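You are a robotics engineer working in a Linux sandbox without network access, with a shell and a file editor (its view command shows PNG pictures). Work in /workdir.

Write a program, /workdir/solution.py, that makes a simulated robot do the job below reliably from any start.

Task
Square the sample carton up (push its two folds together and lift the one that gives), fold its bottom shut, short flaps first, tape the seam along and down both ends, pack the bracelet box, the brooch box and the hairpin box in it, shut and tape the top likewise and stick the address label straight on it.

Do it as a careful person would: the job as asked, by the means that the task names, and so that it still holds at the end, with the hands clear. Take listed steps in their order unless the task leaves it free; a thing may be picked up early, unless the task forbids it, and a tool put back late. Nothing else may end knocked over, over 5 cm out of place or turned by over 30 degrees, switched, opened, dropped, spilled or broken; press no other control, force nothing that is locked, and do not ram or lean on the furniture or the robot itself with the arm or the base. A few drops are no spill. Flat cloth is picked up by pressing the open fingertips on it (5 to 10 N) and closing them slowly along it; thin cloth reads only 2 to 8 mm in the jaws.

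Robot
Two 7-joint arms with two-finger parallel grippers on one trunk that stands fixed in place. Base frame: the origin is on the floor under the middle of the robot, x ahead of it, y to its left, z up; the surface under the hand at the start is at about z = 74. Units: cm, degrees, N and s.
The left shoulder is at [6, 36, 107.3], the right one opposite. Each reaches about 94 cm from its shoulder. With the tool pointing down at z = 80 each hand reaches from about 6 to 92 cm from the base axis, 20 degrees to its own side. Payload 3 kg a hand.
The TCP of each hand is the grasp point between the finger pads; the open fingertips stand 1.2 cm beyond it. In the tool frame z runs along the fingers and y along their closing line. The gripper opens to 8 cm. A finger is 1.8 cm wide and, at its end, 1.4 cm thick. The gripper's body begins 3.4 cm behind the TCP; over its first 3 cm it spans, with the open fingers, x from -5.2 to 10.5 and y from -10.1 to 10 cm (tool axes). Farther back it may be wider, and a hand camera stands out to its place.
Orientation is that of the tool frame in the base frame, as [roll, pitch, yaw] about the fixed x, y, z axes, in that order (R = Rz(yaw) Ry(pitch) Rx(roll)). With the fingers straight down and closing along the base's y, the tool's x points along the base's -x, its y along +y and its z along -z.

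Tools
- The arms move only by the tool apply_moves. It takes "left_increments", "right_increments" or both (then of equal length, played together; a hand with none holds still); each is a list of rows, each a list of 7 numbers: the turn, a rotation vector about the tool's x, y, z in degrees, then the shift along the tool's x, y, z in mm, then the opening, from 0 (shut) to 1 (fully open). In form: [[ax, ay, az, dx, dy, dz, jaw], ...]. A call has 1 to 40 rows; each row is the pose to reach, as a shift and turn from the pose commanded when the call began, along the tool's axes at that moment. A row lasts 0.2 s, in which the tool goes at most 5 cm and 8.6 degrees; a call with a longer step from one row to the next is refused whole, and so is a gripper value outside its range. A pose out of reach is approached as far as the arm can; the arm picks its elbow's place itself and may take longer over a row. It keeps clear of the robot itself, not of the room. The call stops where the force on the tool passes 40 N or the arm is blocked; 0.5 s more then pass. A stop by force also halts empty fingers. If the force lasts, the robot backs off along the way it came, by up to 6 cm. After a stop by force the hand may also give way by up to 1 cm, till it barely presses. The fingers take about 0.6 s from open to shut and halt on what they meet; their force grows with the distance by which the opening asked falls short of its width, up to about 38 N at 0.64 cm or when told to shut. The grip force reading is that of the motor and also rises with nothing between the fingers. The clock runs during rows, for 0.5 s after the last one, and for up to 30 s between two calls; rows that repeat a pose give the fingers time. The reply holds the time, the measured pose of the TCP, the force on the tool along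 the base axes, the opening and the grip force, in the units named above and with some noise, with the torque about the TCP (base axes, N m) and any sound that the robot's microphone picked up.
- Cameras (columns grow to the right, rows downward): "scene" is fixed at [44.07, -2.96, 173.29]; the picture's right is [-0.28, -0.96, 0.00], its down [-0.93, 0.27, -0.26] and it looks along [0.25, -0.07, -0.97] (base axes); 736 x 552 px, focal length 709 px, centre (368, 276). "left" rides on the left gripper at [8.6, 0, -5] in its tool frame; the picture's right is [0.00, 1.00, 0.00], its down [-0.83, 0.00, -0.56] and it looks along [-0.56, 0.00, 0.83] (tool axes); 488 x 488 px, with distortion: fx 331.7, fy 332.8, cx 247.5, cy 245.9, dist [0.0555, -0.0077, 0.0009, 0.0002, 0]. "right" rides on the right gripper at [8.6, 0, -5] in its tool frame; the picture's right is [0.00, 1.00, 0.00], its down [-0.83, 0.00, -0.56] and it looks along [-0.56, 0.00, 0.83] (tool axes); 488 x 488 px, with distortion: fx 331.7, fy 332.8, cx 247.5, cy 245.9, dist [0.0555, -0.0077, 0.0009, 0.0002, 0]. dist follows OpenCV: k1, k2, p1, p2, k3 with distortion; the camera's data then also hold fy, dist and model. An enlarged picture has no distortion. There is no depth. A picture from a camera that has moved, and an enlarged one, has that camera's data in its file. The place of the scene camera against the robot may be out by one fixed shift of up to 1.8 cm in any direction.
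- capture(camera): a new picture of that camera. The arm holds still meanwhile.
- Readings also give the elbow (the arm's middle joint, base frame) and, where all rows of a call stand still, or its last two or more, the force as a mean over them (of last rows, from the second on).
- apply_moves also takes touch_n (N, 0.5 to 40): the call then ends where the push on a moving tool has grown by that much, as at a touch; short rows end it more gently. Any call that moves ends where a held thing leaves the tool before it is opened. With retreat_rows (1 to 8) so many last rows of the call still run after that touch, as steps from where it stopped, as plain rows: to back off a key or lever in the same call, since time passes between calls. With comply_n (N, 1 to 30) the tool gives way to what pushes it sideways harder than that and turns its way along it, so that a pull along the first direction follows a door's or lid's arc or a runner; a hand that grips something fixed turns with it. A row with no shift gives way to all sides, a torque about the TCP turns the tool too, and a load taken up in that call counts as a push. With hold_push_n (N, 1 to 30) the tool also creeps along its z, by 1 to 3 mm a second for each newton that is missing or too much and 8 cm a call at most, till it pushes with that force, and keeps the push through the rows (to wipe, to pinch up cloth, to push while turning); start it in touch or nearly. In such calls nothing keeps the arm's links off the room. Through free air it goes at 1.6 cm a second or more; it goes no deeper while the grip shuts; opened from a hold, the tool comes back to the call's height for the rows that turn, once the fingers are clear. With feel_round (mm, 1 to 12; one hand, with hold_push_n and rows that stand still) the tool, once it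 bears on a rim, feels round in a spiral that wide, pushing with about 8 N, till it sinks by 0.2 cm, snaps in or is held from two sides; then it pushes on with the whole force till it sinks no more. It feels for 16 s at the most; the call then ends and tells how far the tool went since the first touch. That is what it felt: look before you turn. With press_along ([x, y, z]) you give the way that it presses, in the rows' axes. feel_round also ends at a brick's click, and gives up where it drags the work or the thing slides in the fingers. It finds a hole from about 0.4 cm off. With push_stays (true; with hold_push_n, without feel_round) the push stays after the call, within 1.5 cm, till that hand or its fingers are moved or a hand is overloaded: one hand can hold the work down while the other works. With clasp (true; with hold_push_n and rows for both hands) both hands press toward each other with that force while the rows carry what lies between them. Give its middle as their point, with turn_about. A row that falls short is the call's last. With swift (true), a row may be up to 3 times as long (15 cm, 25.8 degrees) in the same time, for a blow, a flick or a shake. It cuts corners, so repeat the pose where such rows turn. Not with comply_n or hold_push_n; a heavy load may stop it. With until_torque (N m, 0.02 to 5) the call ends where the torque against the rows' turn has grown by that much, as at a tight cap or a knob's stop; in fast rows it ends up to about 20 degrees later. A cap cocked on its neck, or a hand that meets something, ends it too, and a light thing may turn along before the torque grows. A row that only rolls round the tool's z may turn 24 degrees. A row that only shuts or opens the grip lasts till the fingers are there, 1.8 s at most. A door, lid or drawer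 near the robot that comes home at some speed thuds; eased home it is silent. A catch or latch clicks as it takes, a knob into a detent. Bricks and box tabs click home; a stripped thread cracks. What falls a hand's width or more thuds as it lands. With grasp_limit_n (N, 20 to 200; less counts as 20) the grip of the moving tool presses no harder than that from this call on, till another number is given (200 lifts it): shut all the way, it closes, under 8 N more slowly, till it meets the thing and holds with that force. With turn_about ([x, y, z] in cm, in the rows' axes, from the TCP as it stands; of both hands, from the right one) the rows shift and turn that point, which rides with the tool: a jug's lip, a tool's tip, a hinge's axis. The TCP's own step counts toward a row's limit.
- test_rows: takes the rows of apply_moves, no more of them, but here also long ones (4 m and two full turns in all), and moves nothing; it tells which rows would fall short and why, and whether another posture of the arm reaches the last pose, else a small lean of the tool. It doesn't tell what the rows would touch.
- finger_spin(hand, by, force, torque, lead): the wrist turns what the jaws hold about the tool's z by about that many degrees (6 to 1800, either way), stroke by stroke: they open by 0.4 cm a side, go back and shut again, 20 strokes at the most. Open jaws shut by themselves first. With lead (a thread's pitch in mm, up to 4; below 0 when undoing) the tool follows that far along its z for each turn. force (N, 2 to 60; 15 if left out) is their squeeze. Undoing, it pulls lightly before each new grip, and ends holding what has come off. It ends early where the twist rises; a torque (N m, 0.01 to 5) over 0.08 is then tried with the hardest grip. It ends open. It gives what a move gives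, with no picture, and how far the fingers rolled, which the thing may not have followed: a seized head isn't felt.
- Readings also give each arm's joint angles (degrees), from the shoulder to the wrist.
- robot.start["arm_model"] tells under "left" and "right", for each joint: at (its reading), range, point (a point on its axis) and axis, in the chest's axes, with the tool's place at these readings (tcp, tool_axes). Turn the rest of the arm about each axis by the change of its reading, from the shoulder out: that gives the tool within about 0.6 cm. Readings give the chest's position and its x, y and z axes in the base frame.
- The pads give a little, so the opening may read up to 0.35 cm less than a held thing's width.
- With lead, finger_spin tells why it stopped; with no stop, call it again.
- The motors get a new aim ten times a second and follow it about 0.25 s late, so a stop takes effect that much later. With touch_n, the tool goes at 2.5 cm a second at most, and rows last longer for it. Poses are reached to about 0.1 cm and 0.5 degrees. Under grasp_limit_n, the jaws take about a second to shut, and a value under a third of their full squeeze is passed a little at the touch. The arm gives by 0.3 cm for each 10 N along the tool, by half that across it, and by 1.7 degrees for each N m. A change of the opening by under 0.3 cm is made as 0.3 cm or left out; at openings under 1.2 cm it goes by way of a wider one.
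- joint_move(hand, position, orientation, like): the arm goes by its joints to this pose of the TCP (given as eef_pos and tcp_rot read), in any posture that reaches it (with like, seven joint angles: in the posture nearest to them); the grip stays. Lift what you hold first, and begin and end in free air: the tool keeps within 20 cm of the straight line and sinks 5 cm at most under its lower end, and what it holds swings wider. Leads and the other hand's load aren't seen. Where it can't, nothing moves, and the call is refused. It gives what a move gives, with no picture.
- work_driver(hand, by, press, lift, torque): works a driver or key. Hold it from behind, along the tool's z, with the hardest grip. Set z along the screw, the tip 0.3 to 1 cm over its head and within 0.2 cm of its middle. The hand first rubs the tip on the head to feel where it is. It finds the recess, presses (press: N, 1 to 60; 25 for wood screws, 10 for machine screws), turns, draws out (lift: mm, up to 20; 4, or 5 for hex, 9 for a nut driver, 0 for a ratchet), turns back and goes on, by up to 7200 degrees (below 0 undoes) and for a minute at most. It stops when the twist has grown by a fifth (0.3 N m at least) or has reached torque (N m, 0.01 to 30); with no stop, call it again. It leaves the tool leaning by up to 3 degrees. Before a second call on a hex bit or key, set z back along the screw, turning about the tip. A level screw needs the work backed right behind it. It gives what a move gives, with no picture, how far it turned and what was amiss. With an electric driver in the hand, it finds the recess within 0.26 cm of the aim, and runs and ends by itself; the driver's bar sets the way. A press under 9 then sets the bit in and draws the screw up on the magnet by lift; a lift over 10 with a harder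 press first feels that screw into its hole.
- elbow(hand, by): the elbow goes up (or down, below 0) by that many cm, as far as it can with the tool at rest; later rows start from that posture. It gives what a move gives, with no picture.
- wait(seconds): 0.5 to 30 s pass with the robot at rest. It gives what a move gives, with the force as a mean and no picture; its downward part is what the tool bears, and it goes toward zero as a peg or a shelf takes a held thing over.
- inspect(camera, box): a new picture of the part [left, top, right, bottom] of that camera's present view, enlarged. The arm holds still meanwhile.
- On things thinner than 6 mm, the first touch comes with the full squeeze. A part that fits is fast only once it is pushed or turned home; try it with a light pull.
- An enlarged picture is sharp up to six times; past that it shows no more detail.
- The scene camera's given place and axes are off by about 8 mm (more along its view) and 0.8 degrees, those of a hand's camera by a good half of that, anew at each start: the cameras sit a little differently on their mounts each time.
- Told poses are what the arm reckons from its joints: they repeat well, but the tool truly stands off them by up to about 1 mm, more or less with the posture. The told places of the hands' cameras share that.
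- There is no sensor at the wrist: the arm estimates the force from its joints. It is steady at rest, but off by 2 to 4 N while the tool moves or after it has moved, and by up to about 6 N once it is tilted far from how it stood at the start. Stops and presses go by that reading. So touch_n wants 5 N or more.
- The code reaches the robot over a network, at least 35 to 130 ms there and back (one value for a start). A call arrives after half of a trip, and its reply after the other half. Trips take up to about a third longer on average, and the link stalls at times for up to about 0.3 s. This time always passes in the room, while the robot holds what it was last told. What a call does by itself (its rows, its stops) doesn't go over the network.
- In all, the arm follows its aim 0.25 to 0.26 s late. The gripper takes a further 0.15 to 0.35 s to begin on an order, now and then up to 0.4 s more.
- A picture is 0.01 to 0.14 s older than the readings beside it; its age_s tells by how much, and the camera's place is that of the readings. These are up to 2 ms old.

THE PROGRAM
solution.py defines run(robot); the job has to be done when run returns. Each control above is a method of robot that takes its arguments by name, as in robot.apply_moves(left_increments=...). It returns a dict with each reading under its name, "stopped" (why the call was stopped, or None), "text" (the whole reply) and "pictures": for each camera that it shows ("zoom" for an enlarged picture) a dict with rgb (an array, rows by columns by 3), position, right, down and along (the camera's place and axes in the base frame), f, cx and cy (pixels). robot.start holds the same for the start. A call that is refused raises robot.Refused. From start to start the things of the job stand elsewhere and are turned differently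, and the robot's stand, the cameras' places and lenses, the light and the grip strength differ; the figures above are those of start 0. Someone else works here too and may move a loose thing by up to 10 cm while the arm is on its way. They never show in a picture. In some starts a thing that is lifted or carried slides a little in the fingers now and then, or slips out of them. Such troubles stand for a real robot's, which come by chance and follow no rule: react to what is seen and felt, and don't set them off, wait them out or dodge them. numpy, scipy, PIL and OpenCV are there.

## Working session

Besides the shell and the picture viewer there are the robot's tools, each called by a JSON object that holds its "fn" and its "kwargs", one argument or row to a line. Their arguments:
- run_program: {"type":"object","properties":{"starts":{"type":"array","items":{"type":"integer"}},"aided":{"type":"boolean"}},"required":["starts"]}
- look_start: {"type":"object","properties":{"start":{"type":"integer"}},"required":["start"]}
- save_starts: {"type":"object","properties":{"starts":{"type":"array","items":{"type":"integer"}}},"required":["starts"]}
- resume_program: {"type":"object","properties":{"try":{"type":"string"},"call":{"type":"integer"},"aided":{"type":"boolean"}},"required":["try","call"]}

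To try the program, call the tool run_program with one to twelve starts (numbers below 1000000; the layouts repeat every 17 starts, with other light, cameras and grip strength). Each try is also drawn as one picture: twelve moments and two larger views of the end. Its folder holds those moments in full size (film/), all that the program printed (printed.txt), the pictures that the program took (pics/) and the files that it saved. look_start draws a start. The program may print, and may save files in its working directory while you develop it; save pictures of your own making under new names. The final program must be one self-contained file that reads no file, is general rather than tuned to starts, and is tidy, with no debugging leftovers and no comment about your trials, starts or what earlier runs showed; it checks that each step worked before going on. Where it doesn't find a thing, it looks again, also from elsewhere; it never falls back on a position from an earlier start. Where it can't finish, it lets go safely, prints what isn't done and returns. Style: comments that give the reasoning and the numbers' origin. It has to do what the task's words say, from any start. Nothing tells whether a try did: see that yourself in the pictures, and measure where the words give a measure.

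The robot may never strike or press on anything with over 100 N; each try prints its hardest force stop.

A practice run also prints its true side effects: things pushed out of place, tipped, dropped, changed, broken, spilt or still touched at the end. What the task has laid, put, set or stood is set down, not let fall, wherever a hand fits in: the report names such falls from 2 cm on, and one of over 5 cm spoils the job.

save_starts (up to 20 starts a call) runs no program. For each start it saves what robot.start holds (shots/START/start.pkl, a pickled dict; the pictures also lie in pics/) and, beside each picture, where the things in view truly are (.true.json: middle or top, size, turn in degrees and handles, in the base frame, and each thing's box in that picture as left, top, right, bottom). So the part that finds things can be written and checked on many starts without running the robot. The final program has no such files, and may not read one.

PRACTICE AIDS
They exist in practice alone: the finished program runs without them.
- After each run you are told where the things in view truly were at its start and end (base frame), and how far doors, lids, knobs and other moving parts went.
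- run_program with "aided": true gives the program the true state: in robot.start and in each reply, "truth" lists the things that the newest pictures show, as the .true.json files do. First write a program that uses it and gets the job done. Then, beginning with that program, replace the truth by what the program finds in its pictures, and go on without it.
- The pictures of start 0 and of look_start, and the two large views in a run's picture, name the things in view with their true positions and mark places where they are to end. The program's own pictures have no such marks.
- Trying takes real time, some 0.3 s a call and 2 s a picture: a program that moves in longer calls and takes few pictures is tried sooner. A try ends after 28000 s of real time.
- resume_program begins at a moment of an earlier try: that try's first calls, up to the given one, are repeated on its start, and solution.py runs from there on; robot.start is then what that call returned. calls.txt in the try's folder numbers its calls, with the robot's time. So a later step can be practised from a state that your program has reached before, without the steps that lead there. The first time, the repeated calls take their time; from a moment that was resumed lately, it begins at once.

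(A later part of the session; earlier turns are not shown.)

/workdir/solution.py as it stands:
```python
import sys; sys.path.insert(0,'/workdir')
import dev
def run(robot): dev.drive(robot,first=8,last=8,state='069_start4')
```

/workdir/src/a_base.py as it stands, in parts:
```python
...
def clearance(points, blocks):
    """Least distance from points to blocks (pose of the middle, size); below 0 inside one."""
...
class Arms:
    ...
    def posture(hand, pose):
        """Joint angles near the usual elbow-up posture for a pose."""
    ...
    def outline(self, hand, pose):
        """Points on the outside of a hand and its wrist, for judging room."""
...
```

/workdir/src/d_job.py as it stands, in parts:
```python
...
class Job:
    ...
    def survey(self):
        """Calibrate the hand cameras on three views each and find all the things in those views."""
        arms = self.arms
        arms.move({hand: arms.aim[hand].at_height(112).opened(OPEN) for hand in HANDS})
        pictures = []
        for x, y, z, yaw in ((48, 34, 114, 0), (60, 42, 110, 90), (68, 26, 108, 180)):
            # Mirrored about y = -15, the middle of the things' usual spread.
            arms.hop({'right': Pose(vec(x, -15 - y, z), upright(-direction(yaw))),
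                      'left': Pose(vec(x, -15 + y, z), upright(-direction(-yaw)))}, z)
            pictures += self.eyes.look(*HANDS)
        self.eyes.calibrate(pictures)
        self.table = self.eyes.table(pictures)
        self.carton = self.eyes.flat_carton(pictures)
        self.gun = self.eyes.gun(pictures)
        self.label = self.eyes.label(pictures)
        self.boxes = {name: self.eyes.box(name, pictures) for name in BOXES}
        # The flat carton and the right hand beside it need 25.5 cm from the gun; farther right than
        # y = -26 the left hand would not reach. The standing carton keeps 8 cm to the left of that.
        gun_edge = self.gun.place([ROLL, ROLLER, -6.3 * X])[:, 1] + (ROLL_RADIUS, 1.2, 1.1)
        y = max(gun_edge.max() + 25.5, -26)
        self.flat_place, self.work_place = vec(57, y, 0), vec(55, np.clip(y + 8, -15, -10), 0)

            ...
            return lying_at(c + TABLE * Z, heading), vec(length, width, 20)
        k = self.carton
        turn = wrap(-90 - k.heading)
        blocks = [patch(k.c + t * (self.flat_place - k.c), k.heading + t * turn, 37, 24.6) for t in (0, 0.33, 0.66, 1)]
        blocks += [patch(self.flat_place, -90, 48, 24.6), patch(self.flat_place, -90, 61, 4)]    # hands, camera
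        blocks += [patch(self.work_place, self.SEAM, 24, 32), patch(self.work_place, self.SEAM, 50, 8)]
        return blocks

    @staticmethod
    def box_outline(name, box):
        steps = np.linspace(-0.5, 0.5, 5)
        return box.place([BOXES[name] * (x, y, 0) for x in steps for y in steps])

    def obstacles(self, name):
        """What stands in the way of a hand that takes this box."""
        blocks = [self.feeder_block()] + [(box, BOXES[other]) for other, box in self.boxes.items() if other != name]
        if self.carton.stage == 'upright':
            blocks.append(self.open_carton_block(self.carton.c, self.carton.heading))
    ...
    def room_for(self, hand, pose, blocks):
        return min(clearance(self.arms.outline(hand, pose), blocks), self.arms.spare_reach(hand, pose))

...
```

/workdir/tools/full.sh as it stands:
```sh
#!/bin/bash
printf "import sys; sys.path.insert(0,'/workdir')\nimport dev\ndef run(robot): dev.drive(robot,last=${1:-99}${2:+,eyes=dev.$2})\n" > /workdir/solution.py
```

View /workdir/view/m1.jpg

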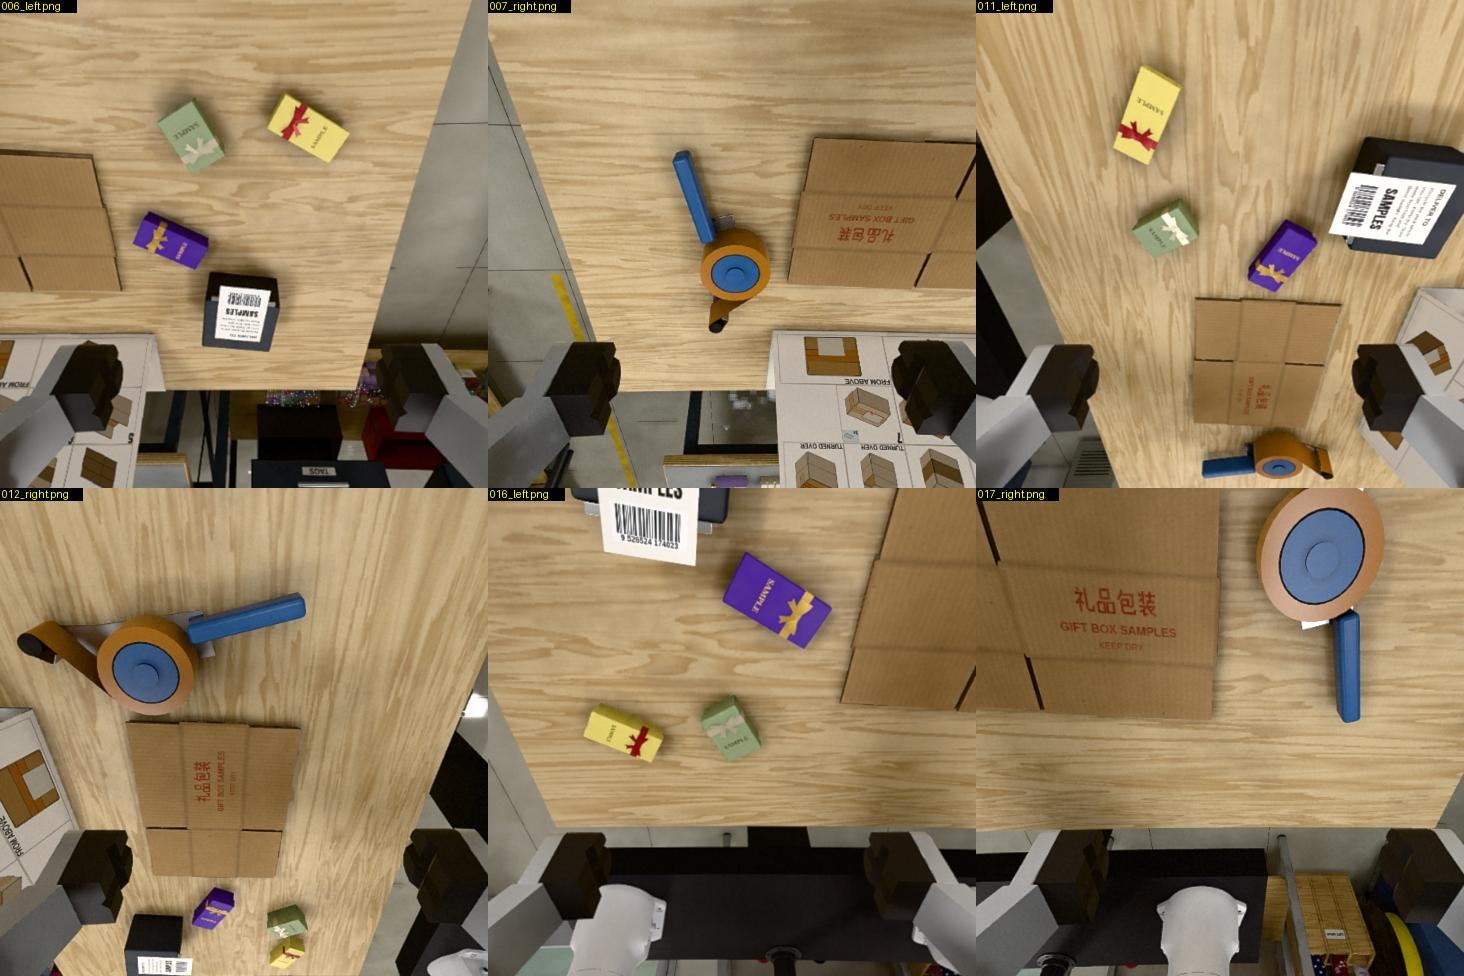

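```bash
cd /workdir; python3 - <<'E'
s=open('src/a_base.py').read()
s=s.replace('''    @staticmethod
    def spare_reach(''','''    def spare_roll(self, hand, pose):
        """How much farther the last joint could turn in the usual posture."""
        return 164 - abs(self.posture(hand, pose)[6] + 45)

    @staticmethod
    def spare_reach(''')
open('src/a_base.py','w').write(s)
s=open('src/d_job.py').read()
s=s.replace("""        return min(clearance(self.arms.outline(hand, pose), blocks), self.arms.spare_reach(hand, pose))""",
"""        arms = self.arms
        return min(clearance(arms.outline(hand, pose), blocks), arms.spare_reach(hand, pose),
                   1 + arms.spare_roll(hand, pose) / 15)""")
open('src/d_job.py','w').write(s)
E
tools/full.sh
```

```text
(no output)
```

{"fn": "run_program", "kwargs": {
  "starts": [0,3,7,8,9,13],
  "aided": true
}}

```text
start 0: the program ran to its end; ended at 865 s after 401 calls; force stops 0; side effects: none; picture: runs/074_start0/film.png
truly, at the start (base frame, cm): sample carton middle [64.8, -18.4, 74.2], turned -82.0 degrees; bracelet box middle [69.3, 1.3, 75.6], turned -71.0 degrees; sample carton inside top [60.6, -19.0, 81.8], turned -82.0 degrees; brooch box middle [57.4, 5.8, 75.8], turned -169.0 degrees; hairpin box middle [51.8, 20.2, 75.5], turned 26.0 degrees; address label middle [73.2, 19.3, 81.5], turned -100.0 degrees; label feeder middle [75.7, 18.8, 77.7], turned -100.0 degrees; sample carton back bottom flap middle [58.3, -34.4, 75.1], turned to 0.0 degrees (shut 90.0, open 0.0); sample carton front bottom flap middle [56.2, -19.6, 74.2], turned to 0.0 degrees (shut 90.0, open 0.0); sample carton back wall middle [66.8, -33.2, 75.1], turned to 178.0 degrees (shut 90.0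, open 0.0); sample carton left bottom flap middle [56.1, -16.1, 74.8], turned to 0.0 degrees (shut 90.0, open 0.0); sample carton left wall middle [64.3, -14.9, 74.8], turned to 2.0 degrees (shut 90.0, open 0.0); sample carton back top flap middle [75.4, -32.1, 75.1], turned to 0.0 degrees (shut 90.0, open 0.0); sample carton front top flap middle [73.3, -17.2, 74.2], turned to 0.0 degrees (shut 90.0, open 0.0); sample carton left top flap middle [72.4, -13.8, 74.8], turned to 0.0 degrees (shut 90.0, open 0.0); blue tape gun middle [66.7, -51.7, 76.9], turned -23.0 degrees
truly, at the end (base frame, cm): sample carton middle [61.6, -7.7, 79.0], turned -57.0 degrees; address label middle [58.6, -10.0, 84.0], turned -147.0 degrees; sample carton right top flap middle [59.2, -18.4, 83.2], turned to 93.4 degrees (shut 90.0, open 0.0); sample carton back top flap middle [52.3, -14.5, 83.8], turned to 90.3 degrees (shut 90.0, open 0.0); blue tape gun middle [67.0, -51.7, 76.9], turned -23.0 degrees; sample carton right wall middle [61.4, -21.5, 79.0], turned to 87.4 degrees (shut 90.0, open 0.0); sample carton back wall middle [49.1, -16.6, 79.0], turned to 92.6 degrees (shut 90.0, open 0.0); sample carton left wall middle [49.2, -2.8, 79.0], turned to 87.4 degrees (shut 90.0, open 0.0); sample carton left top flap middle [51.4, -5.9, 83.1], turned to 94.8 degrees (shut 90.0, open 0.0); sample carton front top flap middle [58.4, -9.8, 83.8], turned to 90.4 degrees (shut 90.0, open 0.0); label feeder middle [75.8, 18.8, 77.7], turned -100.0 degrees
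truly, parts that move: sample carton back bottom flap turns from 90 (shut) to 0 (open) degrees: 0 at the start, -6.9 to 90.7 on the way, 90 at the end; sample carton front bottom flap turns from 90 (shut) to 0 (open) degrees: 0 at the start, -0.3 to 90.6 on the way, 90 at the end; sample carton back wall turns from 90 (shut) to 0 (open) degrees: 178 at the start, 72.4 to 178 on the way, 92.6 at the end; sample carton left bottom flap turns from 90 (shut) to 0 (open) degrees: 0 at the start, 0 to 143.2 on the way, 89.7 at the end; sample carton left wall turns from 90 (shut) to 0 (open) degrees: 2 at the start, 2 to 107.6 on the way, 87.4 at the end; sample carton back top flap turns from 90 (shut) to 0 (open) degrees: 0 at the start, -145.5 to 90.4 on the way, 90.3 at the end; sample carton front top flap turns from 90 (shut) to 0 (open) degrees: 0 at the start, -142.2 to 90.4 on the way, 90.4 at the end; sample carton left top flap turns from 90 (shut) to 0 (open) degrees: 0 at the start, -1.1 to 156.5 on the way, 94.8 at the end

start 3: the program ran to its end; ended at 169 s after 107 calls; force stops 0; side effects: sample carton back top is still touched; picture: runs/074_start3/film.png
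truly, at the start (base frame, cm): sample carton middle [72.8, -31.5, 74.2], turned -86.0 degrees; bracelet box middle [73.4, -12.1, 75.6], turned -14.0 degrees; sample carton inside top [68.6, -31.8, 81.8], turned -86.0 degrees; brooch box middle [63.6, -8.8, 75.8], turned 126.0 degrees; hairpin box middle [69.7, 8.7, 75.5], turned -90.0 degrees; address label middle [84.8, -0.9, 81.5], turned -92.0 degrees; sample carton back bottom flap middle [65.1, -47.0, 75.1], turned to 0.0 degrees (shut 90.0, open 0.0); sample carton front bottom flap middle [64.2, -32.1, 74.2], turned to 0.0 degrees (shut 90.0, open 0.0); label feeder middle [87.4, -1.0, 77.7], turned -92.0 degrees; sample carton right bottom flap middle [65.7, -50.5, 74.4], turned to -0.0 degrees (shut 90.0, open 0.0); sample carton left bottom flap middle [64.3, -28.5, 74.8], turned to 0.0 degrees (shut 90.0, open 0.0); sample carton back wall middle [73.7, -46.5, 75.1], turned to 178.0 degrees (shut 90.0, open 0.0); sample carton left wall middle [72.5, -28.0, 74.8], turned to 2.0 degrees (shut 90.0, open 0.0); sample carton back top flap middle [82.4, -45.9, 75.1], turned to 0.0 degrees (shut 90.0, open 0.0); sample carton left top flap middle [80.8, -27.5, 74.8], turned to 0.0 degrees (shut 90.0, open 0.0); sample carton front top flap middle [81.4, -30.9, 74.2], turned to 0.0 degrees (shut 90.0, open 0.0)
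truly, at the end (base frame, cm): bracelet box middle [72.1, 14.1, 75.6], turned 90.0 degrees; brooch box middle [60.0, 14.0, 75.8], turned -180.0 degrees; hairpin box middle [48.0, 14.0, 75.5], turned -90.0 degrees; address label middle [84.8, -0.9, 81.5], turned -92.0 degrees; sample carton back top flap middle [56.7, -22.3, 74.9], turned to 0.4 degrees (shut 90.0, open 0.0); sample carton right wall middle [49.0, -27.5, 74.2], turned to 2.0 degrees (shut 90.0, open 0.0); sample carton back wall middle [48.3, -24.1, 74.9], turned to 178.0 degrees (shut 90.0, open 0.0); sample carton back bottom flap middle [39.8, -25.9, 74.9], turned to 0.0 degrees (shut 90.0, open 0.0); sample carton front top flap middle [53.6, -7.7, 74.6], turned to -0.0 degrees (shut 90.0, open 0.0); sample carton left top flap middle [52.6, -4.3, 75.3], turned to 0.0 degrees (shut 90.0, open 0.0); sample carton left wall middle [44.5, -6.0, 75.3], turned to 2.0 degrees (shut 90.0, open 0.0); label feeder middle [87.4, -1.0, 77.7], turned -92.0 degrees; blue tape gun middle [70.3, -70.7, 76.9], turned 10.0 degrees; leaflet middle [100.9, -40.5, 87.3], turned -87.0 degrees
truly, parts that move: sample carton back bottom flap turns from 90 (shut) to 0 (open) degrees: 0 at the start, 0 to 0 on the way, 0 at the end; sample carton front bottom flap turns from 90 (shut) to 0 (open) degrees: 0 at the start, 0 to 0 on the way, 0 at the end; sample carton right bottom flap turns from 90 (shut) to 0 (open) degrees: -0 at the start, -0 to -0 on the way, -0 at the end; sample carton left bottom flap turns from 90 (shut) to 0 (open) degrees: 0 at the start, 0 to 0 on the way, 0 at the end; sample carton back wall turns from 90 (shut) to 0 (open) degrees: 178 at the start, 178 to 178 on the way, 178 at the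 end; sample carton left wall turns from 90 (shut) to 0 (open) degrees: 2 at the start, 2 to 2 on the way, 2 at the end; sample carton back top flap turns from 90 (shut) to 0 (open) degrees: 0 at the start, 0 to 0.4 on the way, 0.4 at the end; sample carton left top flap turns from 90 (shut) to 0 (open) degrees: 0 at the start, 0 to 0 on the way, 0 at the end

start 7: the program ran to its end; ended at 73 s after 43 calls; force stops 1, the hardest at 40 N; side effects: none; picture: runs/074_start7/film.png
truly, at the start (base frame, cm): sample carton middle [76.2, -26.4, 74.2], turned -102.0 degrees; bracelet box middle [76.1, 2.2, 75.6], turned -4.0 degrees; sample carton inside top [72.1, -25.5, 81.8], turned -102.0 degrees; brooch box middle [81.3, 18.9, 75.8], turned 95.0 degrees; hairpin box middle [53.8, -6.1, 75.5], turned -114.0 degrees; address label middle [89.1, 1.3, 81.5], turned -115.0 degrees; sample carton back bottom flap middle [64.5, -39.2, 75.1], turned to 0.0 degrees (shut 90.0, open 0.0); sample carton right bottom flap middle [64.1, -42.7, 74.4], turned to -0.0 degrees (shut 90.0, open 0.0); sample carton front bottom flap middle [67.7, -24.6, 74.2], turned to 0.0 degrees (shut 90.0, open 0.0); sample carton left bottom flap middle [68.9, -21.2, 74.8], turned to 0.0 degrees (shut 90.0, open 0.0); sample carton back wall middle [72.9, -41.1, 75.1], turned to 178.0 degrees (shut 90.0, open 0.0); sample carton left wall middle [76.9, -23.0, 74.8], turned to 2.0 degrees (shut 90.0, open 0.0); sample carton back top flap middle [81.4, -42.9, 75.1], turned to 0.0 degrees (shut 90.0, open 0.0); sample carton front top flap middle [84.6, -28.3, 74.2], turned to 0.0 degrees (shut 90.0, open 0.0); sample carton left top flap middle [85.0, -24.8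, 74.8], turned to 0.0 degrees (shut 90.0, open 0.0)
truly, at the end (base frame, cm): sample carton middle [76.2, -26.4, 74.2], turned -102.0 degrees; bracelet box middle [60.4, 15.9, 75.6], turned -90.0 degrees; sample carton inside top [72.1, -25.5, 81.8], turned -102.0 degrees; hairpin box middle [53.8, -6.1, 75.5], turned -114.0 degrees; address label middle [89.1, 1.3, 81.5], turned -115.0 degrees; sample carton back bottom flap middle [64.5, -39.2, 75.1], turned to 0.0 degrees (shut 90.0, open 0.0); sample carton back wall middle [72.9, -41.1, 75.1], turned to 178.0 degrees (shut 90.0, open 0.0); label feeder middle [91.5, 0.2, 77.7], turned -115.0 degrees; sample carton back top flap middle [81.4, -42.9, 75.1], turned to 0.0 degrees (shut 90.0, open 0.0); blue tape gun middle [73.5, -59.8, 76.9], turned 5.0 degrees; sample carton front bottom flap middle [67.7, -24.6, 74.2], turned to 0.0 degrees (shut 90.0, open 0.0); sample carton left bottom flap middle [68.9, -21.2, 74.8], turned to 0.0 degrees (shut 90.0, open 0.0); sample carton left wall middle [76.9, -23.0, 74.8], turned to 2.0 degrees (shut 90.0, open 0.0); sample carton front top flap middle [84.6, -28.3, 74.2], turned to 0.0 degrees (shut 90.0, open 0.0); sample carton left top flap middle [85.0, -24.8, 74.8], turned to 0.0 degrees (shut 90.0, open 0.0)
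truly, parts that move: sample carton back bottom flap turns from 90 (shut) to 0 (open) degrees: 0 at the start, 0 to 0 on the way, 0 at the end; sample carton right bottom flap turns from 90 (shut) to 0 (open) degrees: -0 at the start, -0 to -0 on the way, -0 at the end; sample carton front bottom flap turns from 90 (shut) to 0 (open) degrees: 0 at the start, 0 to 0 on the way, 0 at the end; sample carton left bottom flap turns from 90 (shut) to 0 (open) degrees: 0 at the start, 0 to 0 on the way, 0 at the end; sample carton back wall turns from 90 (shut) to 0 (open) degrees: 178 at the start, 178 to 178 on the way, 178 at the end; sample carton left wall turns from 90 (shut) to 0 (open) degrees: 2 at the start, 2 to 2 on the way, 2 at the end; sample carton back top flap turns from 90 (shut) to 0 (open) degrees: 0 at the start, 0 to 0 on the way, 0 at the end; sample carton front top flap turns from 90 (shut) to 0 (open) degrees: 0 at the start, 0 to 0 on the way, 0 at the end

start 8: the program ran to its end; ended at 390 s after 185 calls; force stops 0; side effects: sample carton back bottom is still touched; sample carton front bottom is still touched; picture: runs/074_start8/film.png
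truly, at the start (base frame, cm): sample carton middle [57.3, -29.7, 74.2], turned -55.0 degrees; bracelet box middle [47.2, -10.7, 75.6], turned 102.0 degrees; sample carton inside top [53.8, -32.2, 81.8], turned -55.0 degrees; brooch box middle [65.1, 2.0, 75.8], turned 123.0 degrees; hairpin box middle [50.5, -0.1, 75.5], turned 126.0 degrees; address label middle [77.3, 0.6, 81.5], turned -115.0 degrees; sample carton left bottom flap middle [48.5, -31.6, 74.8], turned to 0.0 degrees (shut 90.0, open 0.0); sample carton front bottom flap middle [50.2, -34.7, 74.2], turned to 0.0 degrees (shut 90.0, open 0.0); sample carton left wall middle [55.3, -26.9, 74.8], turned to 2.0 degrees (shut 90.0, open 0.0); sample carton back bottom flap middle [58.7, -47.0, 75.1], turned to 0.0 degrees (shut 90.0, open 0.0); sample carton back wall middle [65.8, -42.1, 75.1], turned to 178.0 degrees (shut 90.0, open 0.0); sample carton left top flap middle [62.0, -22.2, 74.8], turned to 0.0 degrees (shut 90.0, open 0.0); sample carton front top flap middle [64.3, -24.8, 74.2], turned to 0.0 degrees (shut 90.0, open 0.0); label feeder middle [79.7, -0.4, 77.7], turned -115.0 degrees; sample carton back top flap middle [72.9, -37.1, 75.1], turned to 0.0 degrees (shut 90.0, open 0.0)
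truly, at the end (base frame, cm): sample carton middle [48.4, -19.0, 86.4], turned -57.0 degrees; bracelet box middle [78.0, 14.0, 75.6], turned 45.0 degrees; sample carton inside top [54.8, -14.8, 90.6], turned -57.0 degrees; brooch box middle [46.0, 16.0, 75.8], turned 90.0 degrees; hairpin box middle [60.0, 16.0, 75.5], turned 90.0 degrees; address label middle [77.3, 0.6, 81.5], turned -115.0 degrees; sample carton left bottom flap middle [50.9, -9.0, 90.4], turned to 96.6 degrees (shut 90.0, open 0.0); sample carton left wall middle [49.0, -5.7, 86.4], turned to 87.4 degrees (shut 90.0, open 0.0); sample carton front bottom flap middle [51.6, -16.9, 91.4], turned to 87.7 degrees (shut 90.0, open 0.0); sample carton back bottom flap middle [58.5, -13.3, 91.4], turned to 87.8 degrees (shut 90.0, open 0.0); blue tape gun middle [54.7, -76.7, 76.9], turned 11.0 degrees; sample carton back wall middle [61.7, -11.2, 86.4], turned to 92.6 degrees (shut 90.0, open 0.0); sample carton right bottom flap middle [59.2, -21.2, 90.2], turned to 99.5 degrees (shut 90.0, open 0.0); sample carton left top flap middle [48.9, -5.6, 78.2], turned to -1.0 degrees (shut 90.0, open 0.0); sample carton front top flap middle [48.4, -19.0, 77.8], turned to 0.3 degrees (shut 90.0, open 0.0); sample carton back top flap middle [61.6, -11.2, 77.8], turned to 1.1 degrees (shut 90.0, open 0.0)
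truly, parts that move: sample carton left bottom flap turns from 90 (shut) to 0 (open) degrees: 0 at the start, 0 to 144 on the way, 96.6 at the end; sample carton front bottom flap turns from 90 (shut) to 0 (open) degrees: 0 at the start, -0.3 to 90.5 on the way, 87.7 at the end; sample carton left wall turns from 90 (shut) to 0 (open) degrees: 2 at the start, 2 to 107.3 on the way, 87.4 at the end; sample carton back bottom flap turns from 90 (shut) to 0 (open) degrees: 0 at the start, -7 to 90.5 on the way, 87.8 at the end; sample carton back wall turns from 90 (shut) to 0 (open) degrees: 178 at the start, 72.7 to 178 on the way, 92.6 at the end; sample carton left top flap turns from 90 (shut) to 0 (open) degrees: 0 at the start, -1 to 0 on the way, -1 at the end; sample carton front top flap turns from 90 (shut) to 0 (open) degrees: 0 at the start, -0.7 to 2 on the way, 0.3 at the end; sample carton back top flap turns from 90 (shut) to 0 (open) degrees: 0 at the start, -0.4 to 2.2 on the way, 1.1 at the end

start 9: the program ran to its end; ended at 133 s after 74 calls; force stops 1, the hardest at 40 N; side effects: sample carton back is still touched; picture: runs/074_start9/film.png
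truly, at the start (base frame, cm): bracelet box middle [67.8, -0.3, 75.6], turned -85.0 degrees; sample carton inside top [72.3, -15.2, 81.8], turned -159.0 degrees; brooch box middle [64.7, 12.2, 75.8], turned 116.0 degrees; hairpin box middle [65.9, 22.2, 75.5], turned -113.0 degrees; address label middle [91.0, 11.4, 81.5], turned -78.0 degrees; sample carton back top flap middle [62.9, -32.5, 75.1], turned to 0.0 degrees (shut 90.0, open 0.0); sample carton back wall middle [59.8, -24.5, 75.1], turned to 178.0 degrees (shut 90.0, open 0.0); sample carton back bottom flap middle [56.7, -16.4, 75.1], turned to 0.0 degrees (shut 90.0, open 0.0); sample carton front top flap middle [76.9, -27.2, 74.2], turned to 0.0 degrees (shut 90.0, open 0.0); sample carton left top flap middle [80.0, -25.5, 74.8], turned to 0.0 degrees (shut 90.0, open 0.0); sample carton left wall middle [77.1, -17.8, 74.8], turned to 2.0 degrees (shut 90.0, open 0.0); sample carton front bottom flap middle [70.7, -11.0, 74.2], turned to 0.0 degrees (shut 90.0, open 0.0); sample carton left bottom flap middle [74.1, -10.2, 74.8], turned to 0.0 degrees (shut 90.0, open 0.0); blue tape gun middle [77.8, -54.1, 76.9], turned -3.0 degrees; label feeder middle [93.6, 12.0, 77.7], turned -78.0 degrees; leaflet middle [103.4, -23.0, 87.3], turned -85.0 degrees
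truly, at the end (base frame, cm): sample carton middle [52.3, -23.6, 74.2], turned -113.0 degrees; bracelet box middle [80.0, 28.1, 75.6], turned -90.0 degrees; sample carton inside top [48.4, -22.0, 81.8], turned -113.0 degrees; brooch box middle [46.0, 28.1, 75.8], turned 90.0 degrees; hairpin box middle [65.9, 22.2, 75.5], turned -113.0 degrees; address label middle [91.0, 11.4, 81.5], turned -78.0 degrees; sample carton back wall middle [46.5, -37.4, 75.1], turned to 178.0 degrees (shut 90.0, open 0.0); sample carton back bottom flap middle [38.5, -34.1, 75.1], turned to 0.0 degrees (shut 90.0, open 0.0); sample carton back top flap middle [54.4, -40.8, 75.1], turned to 0.5 degrees (shut 90.0, open 0.0); sample carton front bottom flap middle [44.3, -20.3, 74.2], turned to 0.0 degrees (shut 90.0, open 0.0); sample carton front top flap middle [60.3, -27.0, 74.2], turned to 0.0 degrees (shut 90.0, open 0.0); sample carton left wall middle [53.7, -20.4, 74.8], turned to 2.0 degrees (shut 90.0, open 0.0); sample carton left bottom flap middle [46.1, -17.2, 74.8], turned to 0.0 degrees (shut 90.0, open 0.0); sample carton left top flap middle [61.3, -23.6, 74.8], turned to 0.3 degrees (shut 90.0, open 0.0); blue tape gun middle [77.8, -54.1, 76.9], turned -3.0 degrees
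truly, parts that move: sample carton back top flap turns from 90 (shut) to 0 (open) degrees: 0 at the start, 0 to 0.5 on the way, 0.5 at the end; sample carton back wall turns from 90 (shut) to 0 (open) degrees: 178 at the start, 178 to 178 on the way, 178 at the end; sample carton back bottom flap turns from 90 (shut) to 0 (open) degrees: 0 at the start, 0 to 0 on the way, 0 at the end; sample carton front top flap turns from 90 (shut) to 0 (open) degrees: 0 at the start, 0 to 0 on the way, 0 at the end; sample carton left top flap turns from 90 (shut) to 0 (open) degrees: 0 at the start, 0 to 0.3 on the way, 0.3 at the end; sample carton left wall turns from 90 (shut) to 0 (open) degrees: 2 at the start, 2 to 2 on the way, 2 at the end; sample carton front bottom flap turns from 90 (shut) to 0 (open) degrees: 0 at the start, 0 to 0 on the way, 0 at the end; sample carton left bottom flap turns from 90 (shut) to 0 (open) degrees: 0 at the start, 0 to 0 on the way, 0 at the end

start 13: the program ran to its end; ended at 18 s after 15 calls; force stops 0; side effects: none; picture: runs/074_start13/film.png
truly, at the start (base frame, cm): bracelet box middle [59.8, -7.0, 75.6], turned -177.0 degrees; sample carton inside top [75.7, -24.3, 81.8], turned -157.0 degrees; brooch box middle [45.8, 0.4, 75.8], turned -57.0 degrees; hairpin box middle [83.0, 20.6, 75.5], turned 166.0 degrees; address label middle [78.4, 3.5, 81.5], turned -96.0 degrees; label feeder middle [81.0, 3.2, 77.7], turned -96.0 degrees; sample carton right bottom flap middle [57.1, -27.8, 74.4], turned to -0.0 degrees (shut 90.0, open 0.0); sample carton back bottom flap middle [60.1, -26.1, 75.1], turned to 0.0 degrees (shut 90.0, open 0.0); sample carton right wall middle [60.3, -35.4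, 74.4], turned to 2.0 degrees (shut 90.0, open 0.0); sample carton back wall middle [63.5, -34.0, 75.1], turned to 178.0 degrees (shut 90.0, open 0.0); sample carton right top flap middle [63.6, -43.0, 74.4], turned to -0.0 degrees (shut 90.0, open 0.0); sample carton back top flap middle [66.9, -42.0, 75.1], turned to 0.0 degrees (shut 90.0, open 0.0); sample carton front bottom flap middle [73.9, -20.2, 74.2], turned to 0.0 degrees (shut 90.0, open 0.0); sample carton left bottom flap middle [77.3, -19.2, 74.8], turned to 0.0 degrees (shut 90.0, open 0.0)
truly, at the end (base frame, cm): bracelet box middle [59.8, -7.0, 75.6], turned -177.0 degrees; sample carton inside top [75.7, -24.3, 81.8], turned -157.0 degrees; brooch box middle [45.8, 0.4, 75.8], turned -57.0 degrees; address label middle [78.4, 3.5, 81.5], turned -96.0 degrees; sample carton back top flap middle [66.9, -42.0, 75.1], turned to 0.0 degrees (shut 90.0, open 0.0); sample carton back wall middle [63.5, -34.0, 75.1], turned to 178.0 degrees (shut 90.0, open 0.0); label feeder middle [81.0, 3.2, 77.7], turned -96.0 degrees; sample carton front top flap middle [80.7, -36.1, 74.2], turned to 0.0 degrees (shut 90.0, open 0.0); sample carton back bottom flap middle [60.1, -26.1, 75.1], turned to 0.0 degrees (shut 90.0, open 0.0); sample carton left top flap middle [83.8, -34.3, 74.8], turned to 0.0 degrees (shut 90.0, open 0.0); sample carton left wall middle [80.6, -26.8, 74.8], turned to 2.0 degrees (shut 90.0, open 0.0); sample carton front bottom flap middle [73.9, -20.2, 74.2], turned to 0.0 degrees (shut 90.0, open 0.0); sample carton left bottom flap middle [77.3, -19.2, 74.8], turned to 0.0 degrees (shut 90.0, open 0.0); leaflet middle [102.6, -28.6, 87.3], turned -86.0 degrees; blue tape gun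 middle [86.6, -64.7, 76.9], turned -8.0 degrees
truly, parts that move: sample carton right bottom flap turns from 90 (shut) to 0 (open) degrees: -0 at the start, -0 to -0 on the way, -0 at the end; sample carton back bottom flap turns from 90 (shut) to 0 (open) degrees: 0 at the start, 0 to 0 on the way, 0 at the end; sample carton right wall turns from 90 (shut) to 0 (open) degrees: 2 at the start, 2 to 2 on the way, 2 at the end; sample carton back wall turns from 90 (shut) to 0 (open) degrees: 178 at the start, 178 to 178 on the way, 178 at the end; sample carton right top flap turns from 90 (shut) to 0 (open) degrees: -0 at the start, -0 to -0 on the way, -0 at the end; sample carton back top flap turns from 90 (shut) to 0 (open) degrees: 0 at the start, 0 to 0 on the way, 0 at the end; sample carton front bottom flap turns from 90 (shut) to 0 (open) degrees: 0 at the start, 0 to 0 on the way, 0 at the end; sample carton left bottom flap turns from 90 (shut) to 0 (open) degrees: 0 at the start, 0 to 0 on the way, 0 at the end
```

```bash
cd /workdir; ls runs | tail -6; for r in $(ls -d runs/* | sort -V | tail -6); do echo "== $r grip $(grep -o '/[0-9]*' $r/log.txt | sort -t/ -k2 -n | tail -1)"; tail -5 $r/log.txt | cut -c1-200; done
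```

```text
074_start0
074_start13
074_start3
074_start7
074_start8
074_start9
== runs/074_start0 grip /39
STEP 16 clear the hands call 397
#398 a L[48.4 -1.6 108.0] F[-0 -1 -0] w8.0 R[62.6 -23.4 107.9] F[0 -0 -2] w8.0 
#399 j L[45.0 30.0 108.0] F[0 -1 -0] w8.0 q[8 -27 1 145 0 62 8] 
#400 j R[45.0 -45.0 108.0] F[-1 -0 -0] w8.0 q[-14 -26 1 144 1 62 -14] 
DONE
== runs/074_start3 grip /20
#104 a R[59.2 -31.8 76.3] F[-0 0 1] w8.0 in row 5 (right hand): the force on the tool changed by as much as was asked; the commanded pose now l
#105 a R[59.2 -31.8 76.2] F[-2 -1 6] w8.0 
#106 a R[57.0 -29.0 76.2] F[-1 1 5] w8.0 
FAIL 2 bring the flat carton within reach Snag('the flat carton does not follow the fingers')

== runs/074_start7 grip /20
#40 a L[60.0 16.0 79.6] F[0 1 -0] w4.8/18 
#41 a L[60.1 16.0 77.8] F[-11 8 30] w4.8/18 
#42 a L[60.3 16.0 77.8] F[-1 1 0] w6.0 in row 1 (left hand): the force on the tool passed its limit at 40 N (the readings are from after the 
FAIL 1 clear the workplace Snag('stopped in row 1 (left hand): the force on the tool passed its limit at 40 N (the readings are from after the stop); the commanded pose is now the measured one')

== runs/074_start8 grip /37
#182 a R[51.8 -76.1 76.9] F[-1 -4 4] w4.8 
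#183 a R[51.9 -76.1 76.9] F[0 -3 4] w2.2/37 
#184 a R[51.9 -76.0 88.5] F[0 -2 1] w0.0/26 in row 8 (right hand): the held thing left the tool; the commanded pose is now the measured one
FAIL 8 tape the bottom Snag('stopped in row 8 (right hand): the held thing left the tool; the commanded pose is now the measured one')

== runs/074_start9 grip /18
   carton lying c[49.4 -30.5] h-113.0 sk2 l0 r0 n0 f0 off [-7.6 -8.0] -4.0 z 74.2 tilt 0 
#72 a R[48.2 -33.3 78.0] F[0 -1 1] w8.0 
#73 a R[48.2 -33.3 76.5] F[2 1 2] w8.0 in row 5 (right hand): the force on the tool passed its limit at 40 N (the readings are from after the
FAIL 2 bring the flat carton within reach Snag('stopped in row 5 (right hand): the force on the tool passed its limit at 40 N (the readings are from after the stop); the commanded pose is now the meas

== runs/074_start13 grip /
                                       ~~~~~~~~~~~^^^^^^^^^^^^^^^
  File "/workdir/dev.py", line 50, in true_carton
    t=D.truth['sample carton']; a=direction(t['yaw']); n=np.cross(Z,a)
      ~~~~~~~^^^^^^^^^^^^^^^^^
```

```bash
cd /workdir; grep -A60 "STEP 2" runs/074_start3/log.txt | cut -c1-100 | head -24; echo; grep -A60 "STEP 2" runs/074_start9/log.txt | cut -c1-100; echo; tail -16 runs/074_start7/log.txt | cut -c1-100; tail -9 runs/074_start8/log.txt | cut -c1-100
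```

```text
STEP 2 bring the flat carton within reach call 60
#61 j R[67.3 -39.1 104.1] F[-1 0 1] w7.4 q[-6 13 4 107 -1 61 -2] 
#62 a R[67.3 -38.9 103.9] F[-2 1 1] w8.0 
   carton lying c[73.3 -39.0] h-86.0 sk2 l0 r0 n0 f0 off [0.0 0.0] 0.0 z 74.2 tilt 0 
#64 a R[73.6 -42.0 78.1] F[-2 -0 1] w8.0 
#65 a R[73.6 -42.0 76.5] F[-2 -1 2] w8.0 in row 5 (right hand): the force on the tool changed by as 
#66 a R[73.6 -42.0 76.5] F[-4 -0 6] w8.0 
#67 a R[57.0 -29.1 76.5] F[1 -1 8] w8.0 
#68 a R[56.8 -29.1 103.9] F[-1 -1 1] w8.0 
#69 j R[51.0 -26.0 104.0] F[-0 -0 1] w8.0 q[10 -13 2 138 0 55 12] 
   carton lying c[59.3 -28.8] h-93.0 sk2 l0 r0 n0 f0 off [2.3 -2.8] -3.0 z 74.2 tilt 0 
#71 a R[59.1 -31.7 78.0] F[0 0 1] w8.0 
#72 a R[59.2 -31.8 76.5] F[-0 0 1] w8.0 in row 5 (right hand): the force on the tool changed by as m
#73 a R[59.2 -31.8 76.5] F[0 2 7] w8.0 
#74 a R[57.0 -29.1 76.5] F[1 -1 8] w8.0 
#75 a R[56.8 -29.1 104.0] F[-0 -0 1] w8.0 
#76 j R[51.0 -26.0 103.9] F[-0 1 1] w8.0 q[12 -13 1 138 0 55 12] 
   carton lying c[59.3 -28.8] h-93.0 sk2 l0 r0 n0 f0 off [2.3 -2.8] -3.0 z 74.2 tilt 0 STALE
#79 a R[59.1 -31.8 77.9] F[-1 -1 1] w8.0 
#80 a R[59.2 -31.8 76.5] F[-1 0 2] w8.0 in row 5 (right hand): the force on the tool changed by as m
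#81 a R[59.2 -31.8 76.5] F[-2 -0 6] w8.0 
#82 a R[57.1 -29.0 76.5] F[1 -1 7] w8.0 
#83 a R[56.9 -29.0 104.0] F[-1 -0 0] w8.0 
#84 j R[51.0 -26.0 104.0] F[-1 0 1] w8.0 q[11 -13 1 138 0 55 12] 

STEP 2 bring the flat carton within reach call 46
#47 j R[60.8 -21.8 104.0] F[-2 -1 -0] w8.0 q[16 5 -1 117 -0 58 15] 
   carton lying c[66.8 -21.8] h-159.0 sk2 l0 r0 n0 f0 off [0.0 0.0] 0.0 z 74.2 tilt 0 
#49 a R[64.0 -22.9 78.0] F[0 1 0] w8.0 
#50 a R[64.0 -22.9 76.5] F[1 2 2] w8.0 in row 5 (right hand): the force on the tool changed by as mu
#51 a R[64.0 -22.9 76.5] F[-2 1 8] w8.0 
#52 a R[56.2 -25.3 76.5] F[5 2 6] w8.0 
#53 a R[55.9 -25.3 104.0] F[-0 -0 0] w8.0 
#54 j R[51.0 -22.5 104.0] F[2 1 2] w8.0 q[16 -11 1 136 0 55 16] 
   carton lying c[66.8 -21.8] h-159.0 sk2 l0 r0 n0 f0 off [9.8 0.7] -50.0 z 74.2 tilt 0 STALE
#57 a R[64.0 -22.9 78.1] F[1 2 0] w8.0 
#58 a R[64.0 -22.9 76.5] F[-0 1 2] w8.0 in row 5 (right hand): the force on the tool changed by as m
#59 a R[64.0 -22.9 76.4] F[-1 1 5] w8.0 
#60 a R[56.1 -25.2 76.4] F[3 4 6] w8.0 
#61 a R[56.0 -25.4 104.0] F[1 -1 -1] w8.0 
#62 j R[50.9 -22.5 104.0] F[2 0 1] w8.0 q[16 -11 1 136 0 55 17] 
   carton lying c[66.8 -21.8] h-159.0 sk2 l0 r0 n0 f0 off [9.8 0.7] -50.0 z 74.2 tilt 0 STALE
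#65 a R[64.0 -22.8 78.1] F[-1 1 1] w8.0 
#66 a R[64.0 -22.9 76.4] F[0 2 2] w8.0 in row 5 (right hand): the force on the tool changed by as mu
#67 a R[64.0 -22.9 76.4] F[-0 2 5] w8.0 
#68 a R[56.1 -25.3 76.4] F[3 3 5] w8.0 
#69 a R[55.9 -25.4 104.0] F[-0 1 -0] w8.0 
#70 j R[51.0 -22.6 104.0] F[2 0 1] w8.0 q[16 -11 1 136 0 55 17] 
   carton lying c[49.4 -30.5] h-113.0 sk2 l0 r0 n0 f0 off [-7.6 -8.0] -4.0 z 74.2 tilt 0 
#72 a R[48.2 -33.3 78.0] F[0 -1 1] w8.0 
#73 a R[48.2 -33.3 76.5] F[2 1 2] w8.0 in row 5 (right hand): the force on the tool passed its limit
FAIL 2 bring the flat carton within reach Snag('stopped in row 5 (right hand): the force on the tool


#29 a L[46.0 16.0 108.0] F[-0 0 -1] w7.6 
#30 j L[45.0 30.0 108.0] F[0 -0 -1] w7.6 q[7 -28 2 145 1 62 8] 
#31 j L[76.1 2.1 101.9] F[0 0 1] w7.6 q[24 51 4 48 -3 81 -67] 
#32 a L[76.1 2.2 102.0] F[0 1 1] w7.6 
#33 a L[76.1 2.2 87.5] F[0 0 0] w7.6 
   box bracelet [76.1 2.2 75.6] 86 off [0.0 0.0 0.0] tilt 0 
#35 a L[76.5 2.0 77.8] F[-12 5 20] w7.6 
#36 a L[76.5 2.0 77.8] F[-10 5 20] w4.8/18 
#37 a L[76.1 2.2 81.5] F[0 0 0] w4.8/18 
#38 a L[76.1 2.2 97.0] F[1 1 -1] w4.8/18 
#39 j L[60.0 16.0 97.0] F[0 1 1] w4.8/18 q[17 12 4 119 -1 49 -159] 
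#40 a L[60.0 16.0 79.6] F[0 1 -0] w4.8/18 
#41 a L[60.1 16.0 77.8] F[-11 8 30] w4.8/18 
#42 a L[60.3 16.0 77.8] F[-1 1 0] w6.0 in row 1 (left hand): the force on the tool passed its limit 
FAIL 1 clear the workplace Snag('stopped in row 1 (left hand): the force on the tool passed its limi

   gun [48.4 -76.5 76.9] 6.000000000000001
#179 a R[51.9 -76.0 88.1] F[-1 -3 2] w4.8 
   gun [48.4 -76.5 76.9] 6.000000000000001
#181 a R[51.9 -76.0 78.0] F[0 -3 0] w4.8 
#182 a R[51.8 -76.1 76.9] F[-1 -4 4] w4.8 
#183 a R[51.9 -76.1 76.9] F[0 -3 4] w2.2/37 
#184 a R[51.9 -76.0 88.5] F[0 -2 1] w0.0/26 in row 8 (right hand): the held thing left the tool; the
FAIL 8 tape the bottom Snag('stopped in row 8 (right hand): the held thing left the tool; the comman
```

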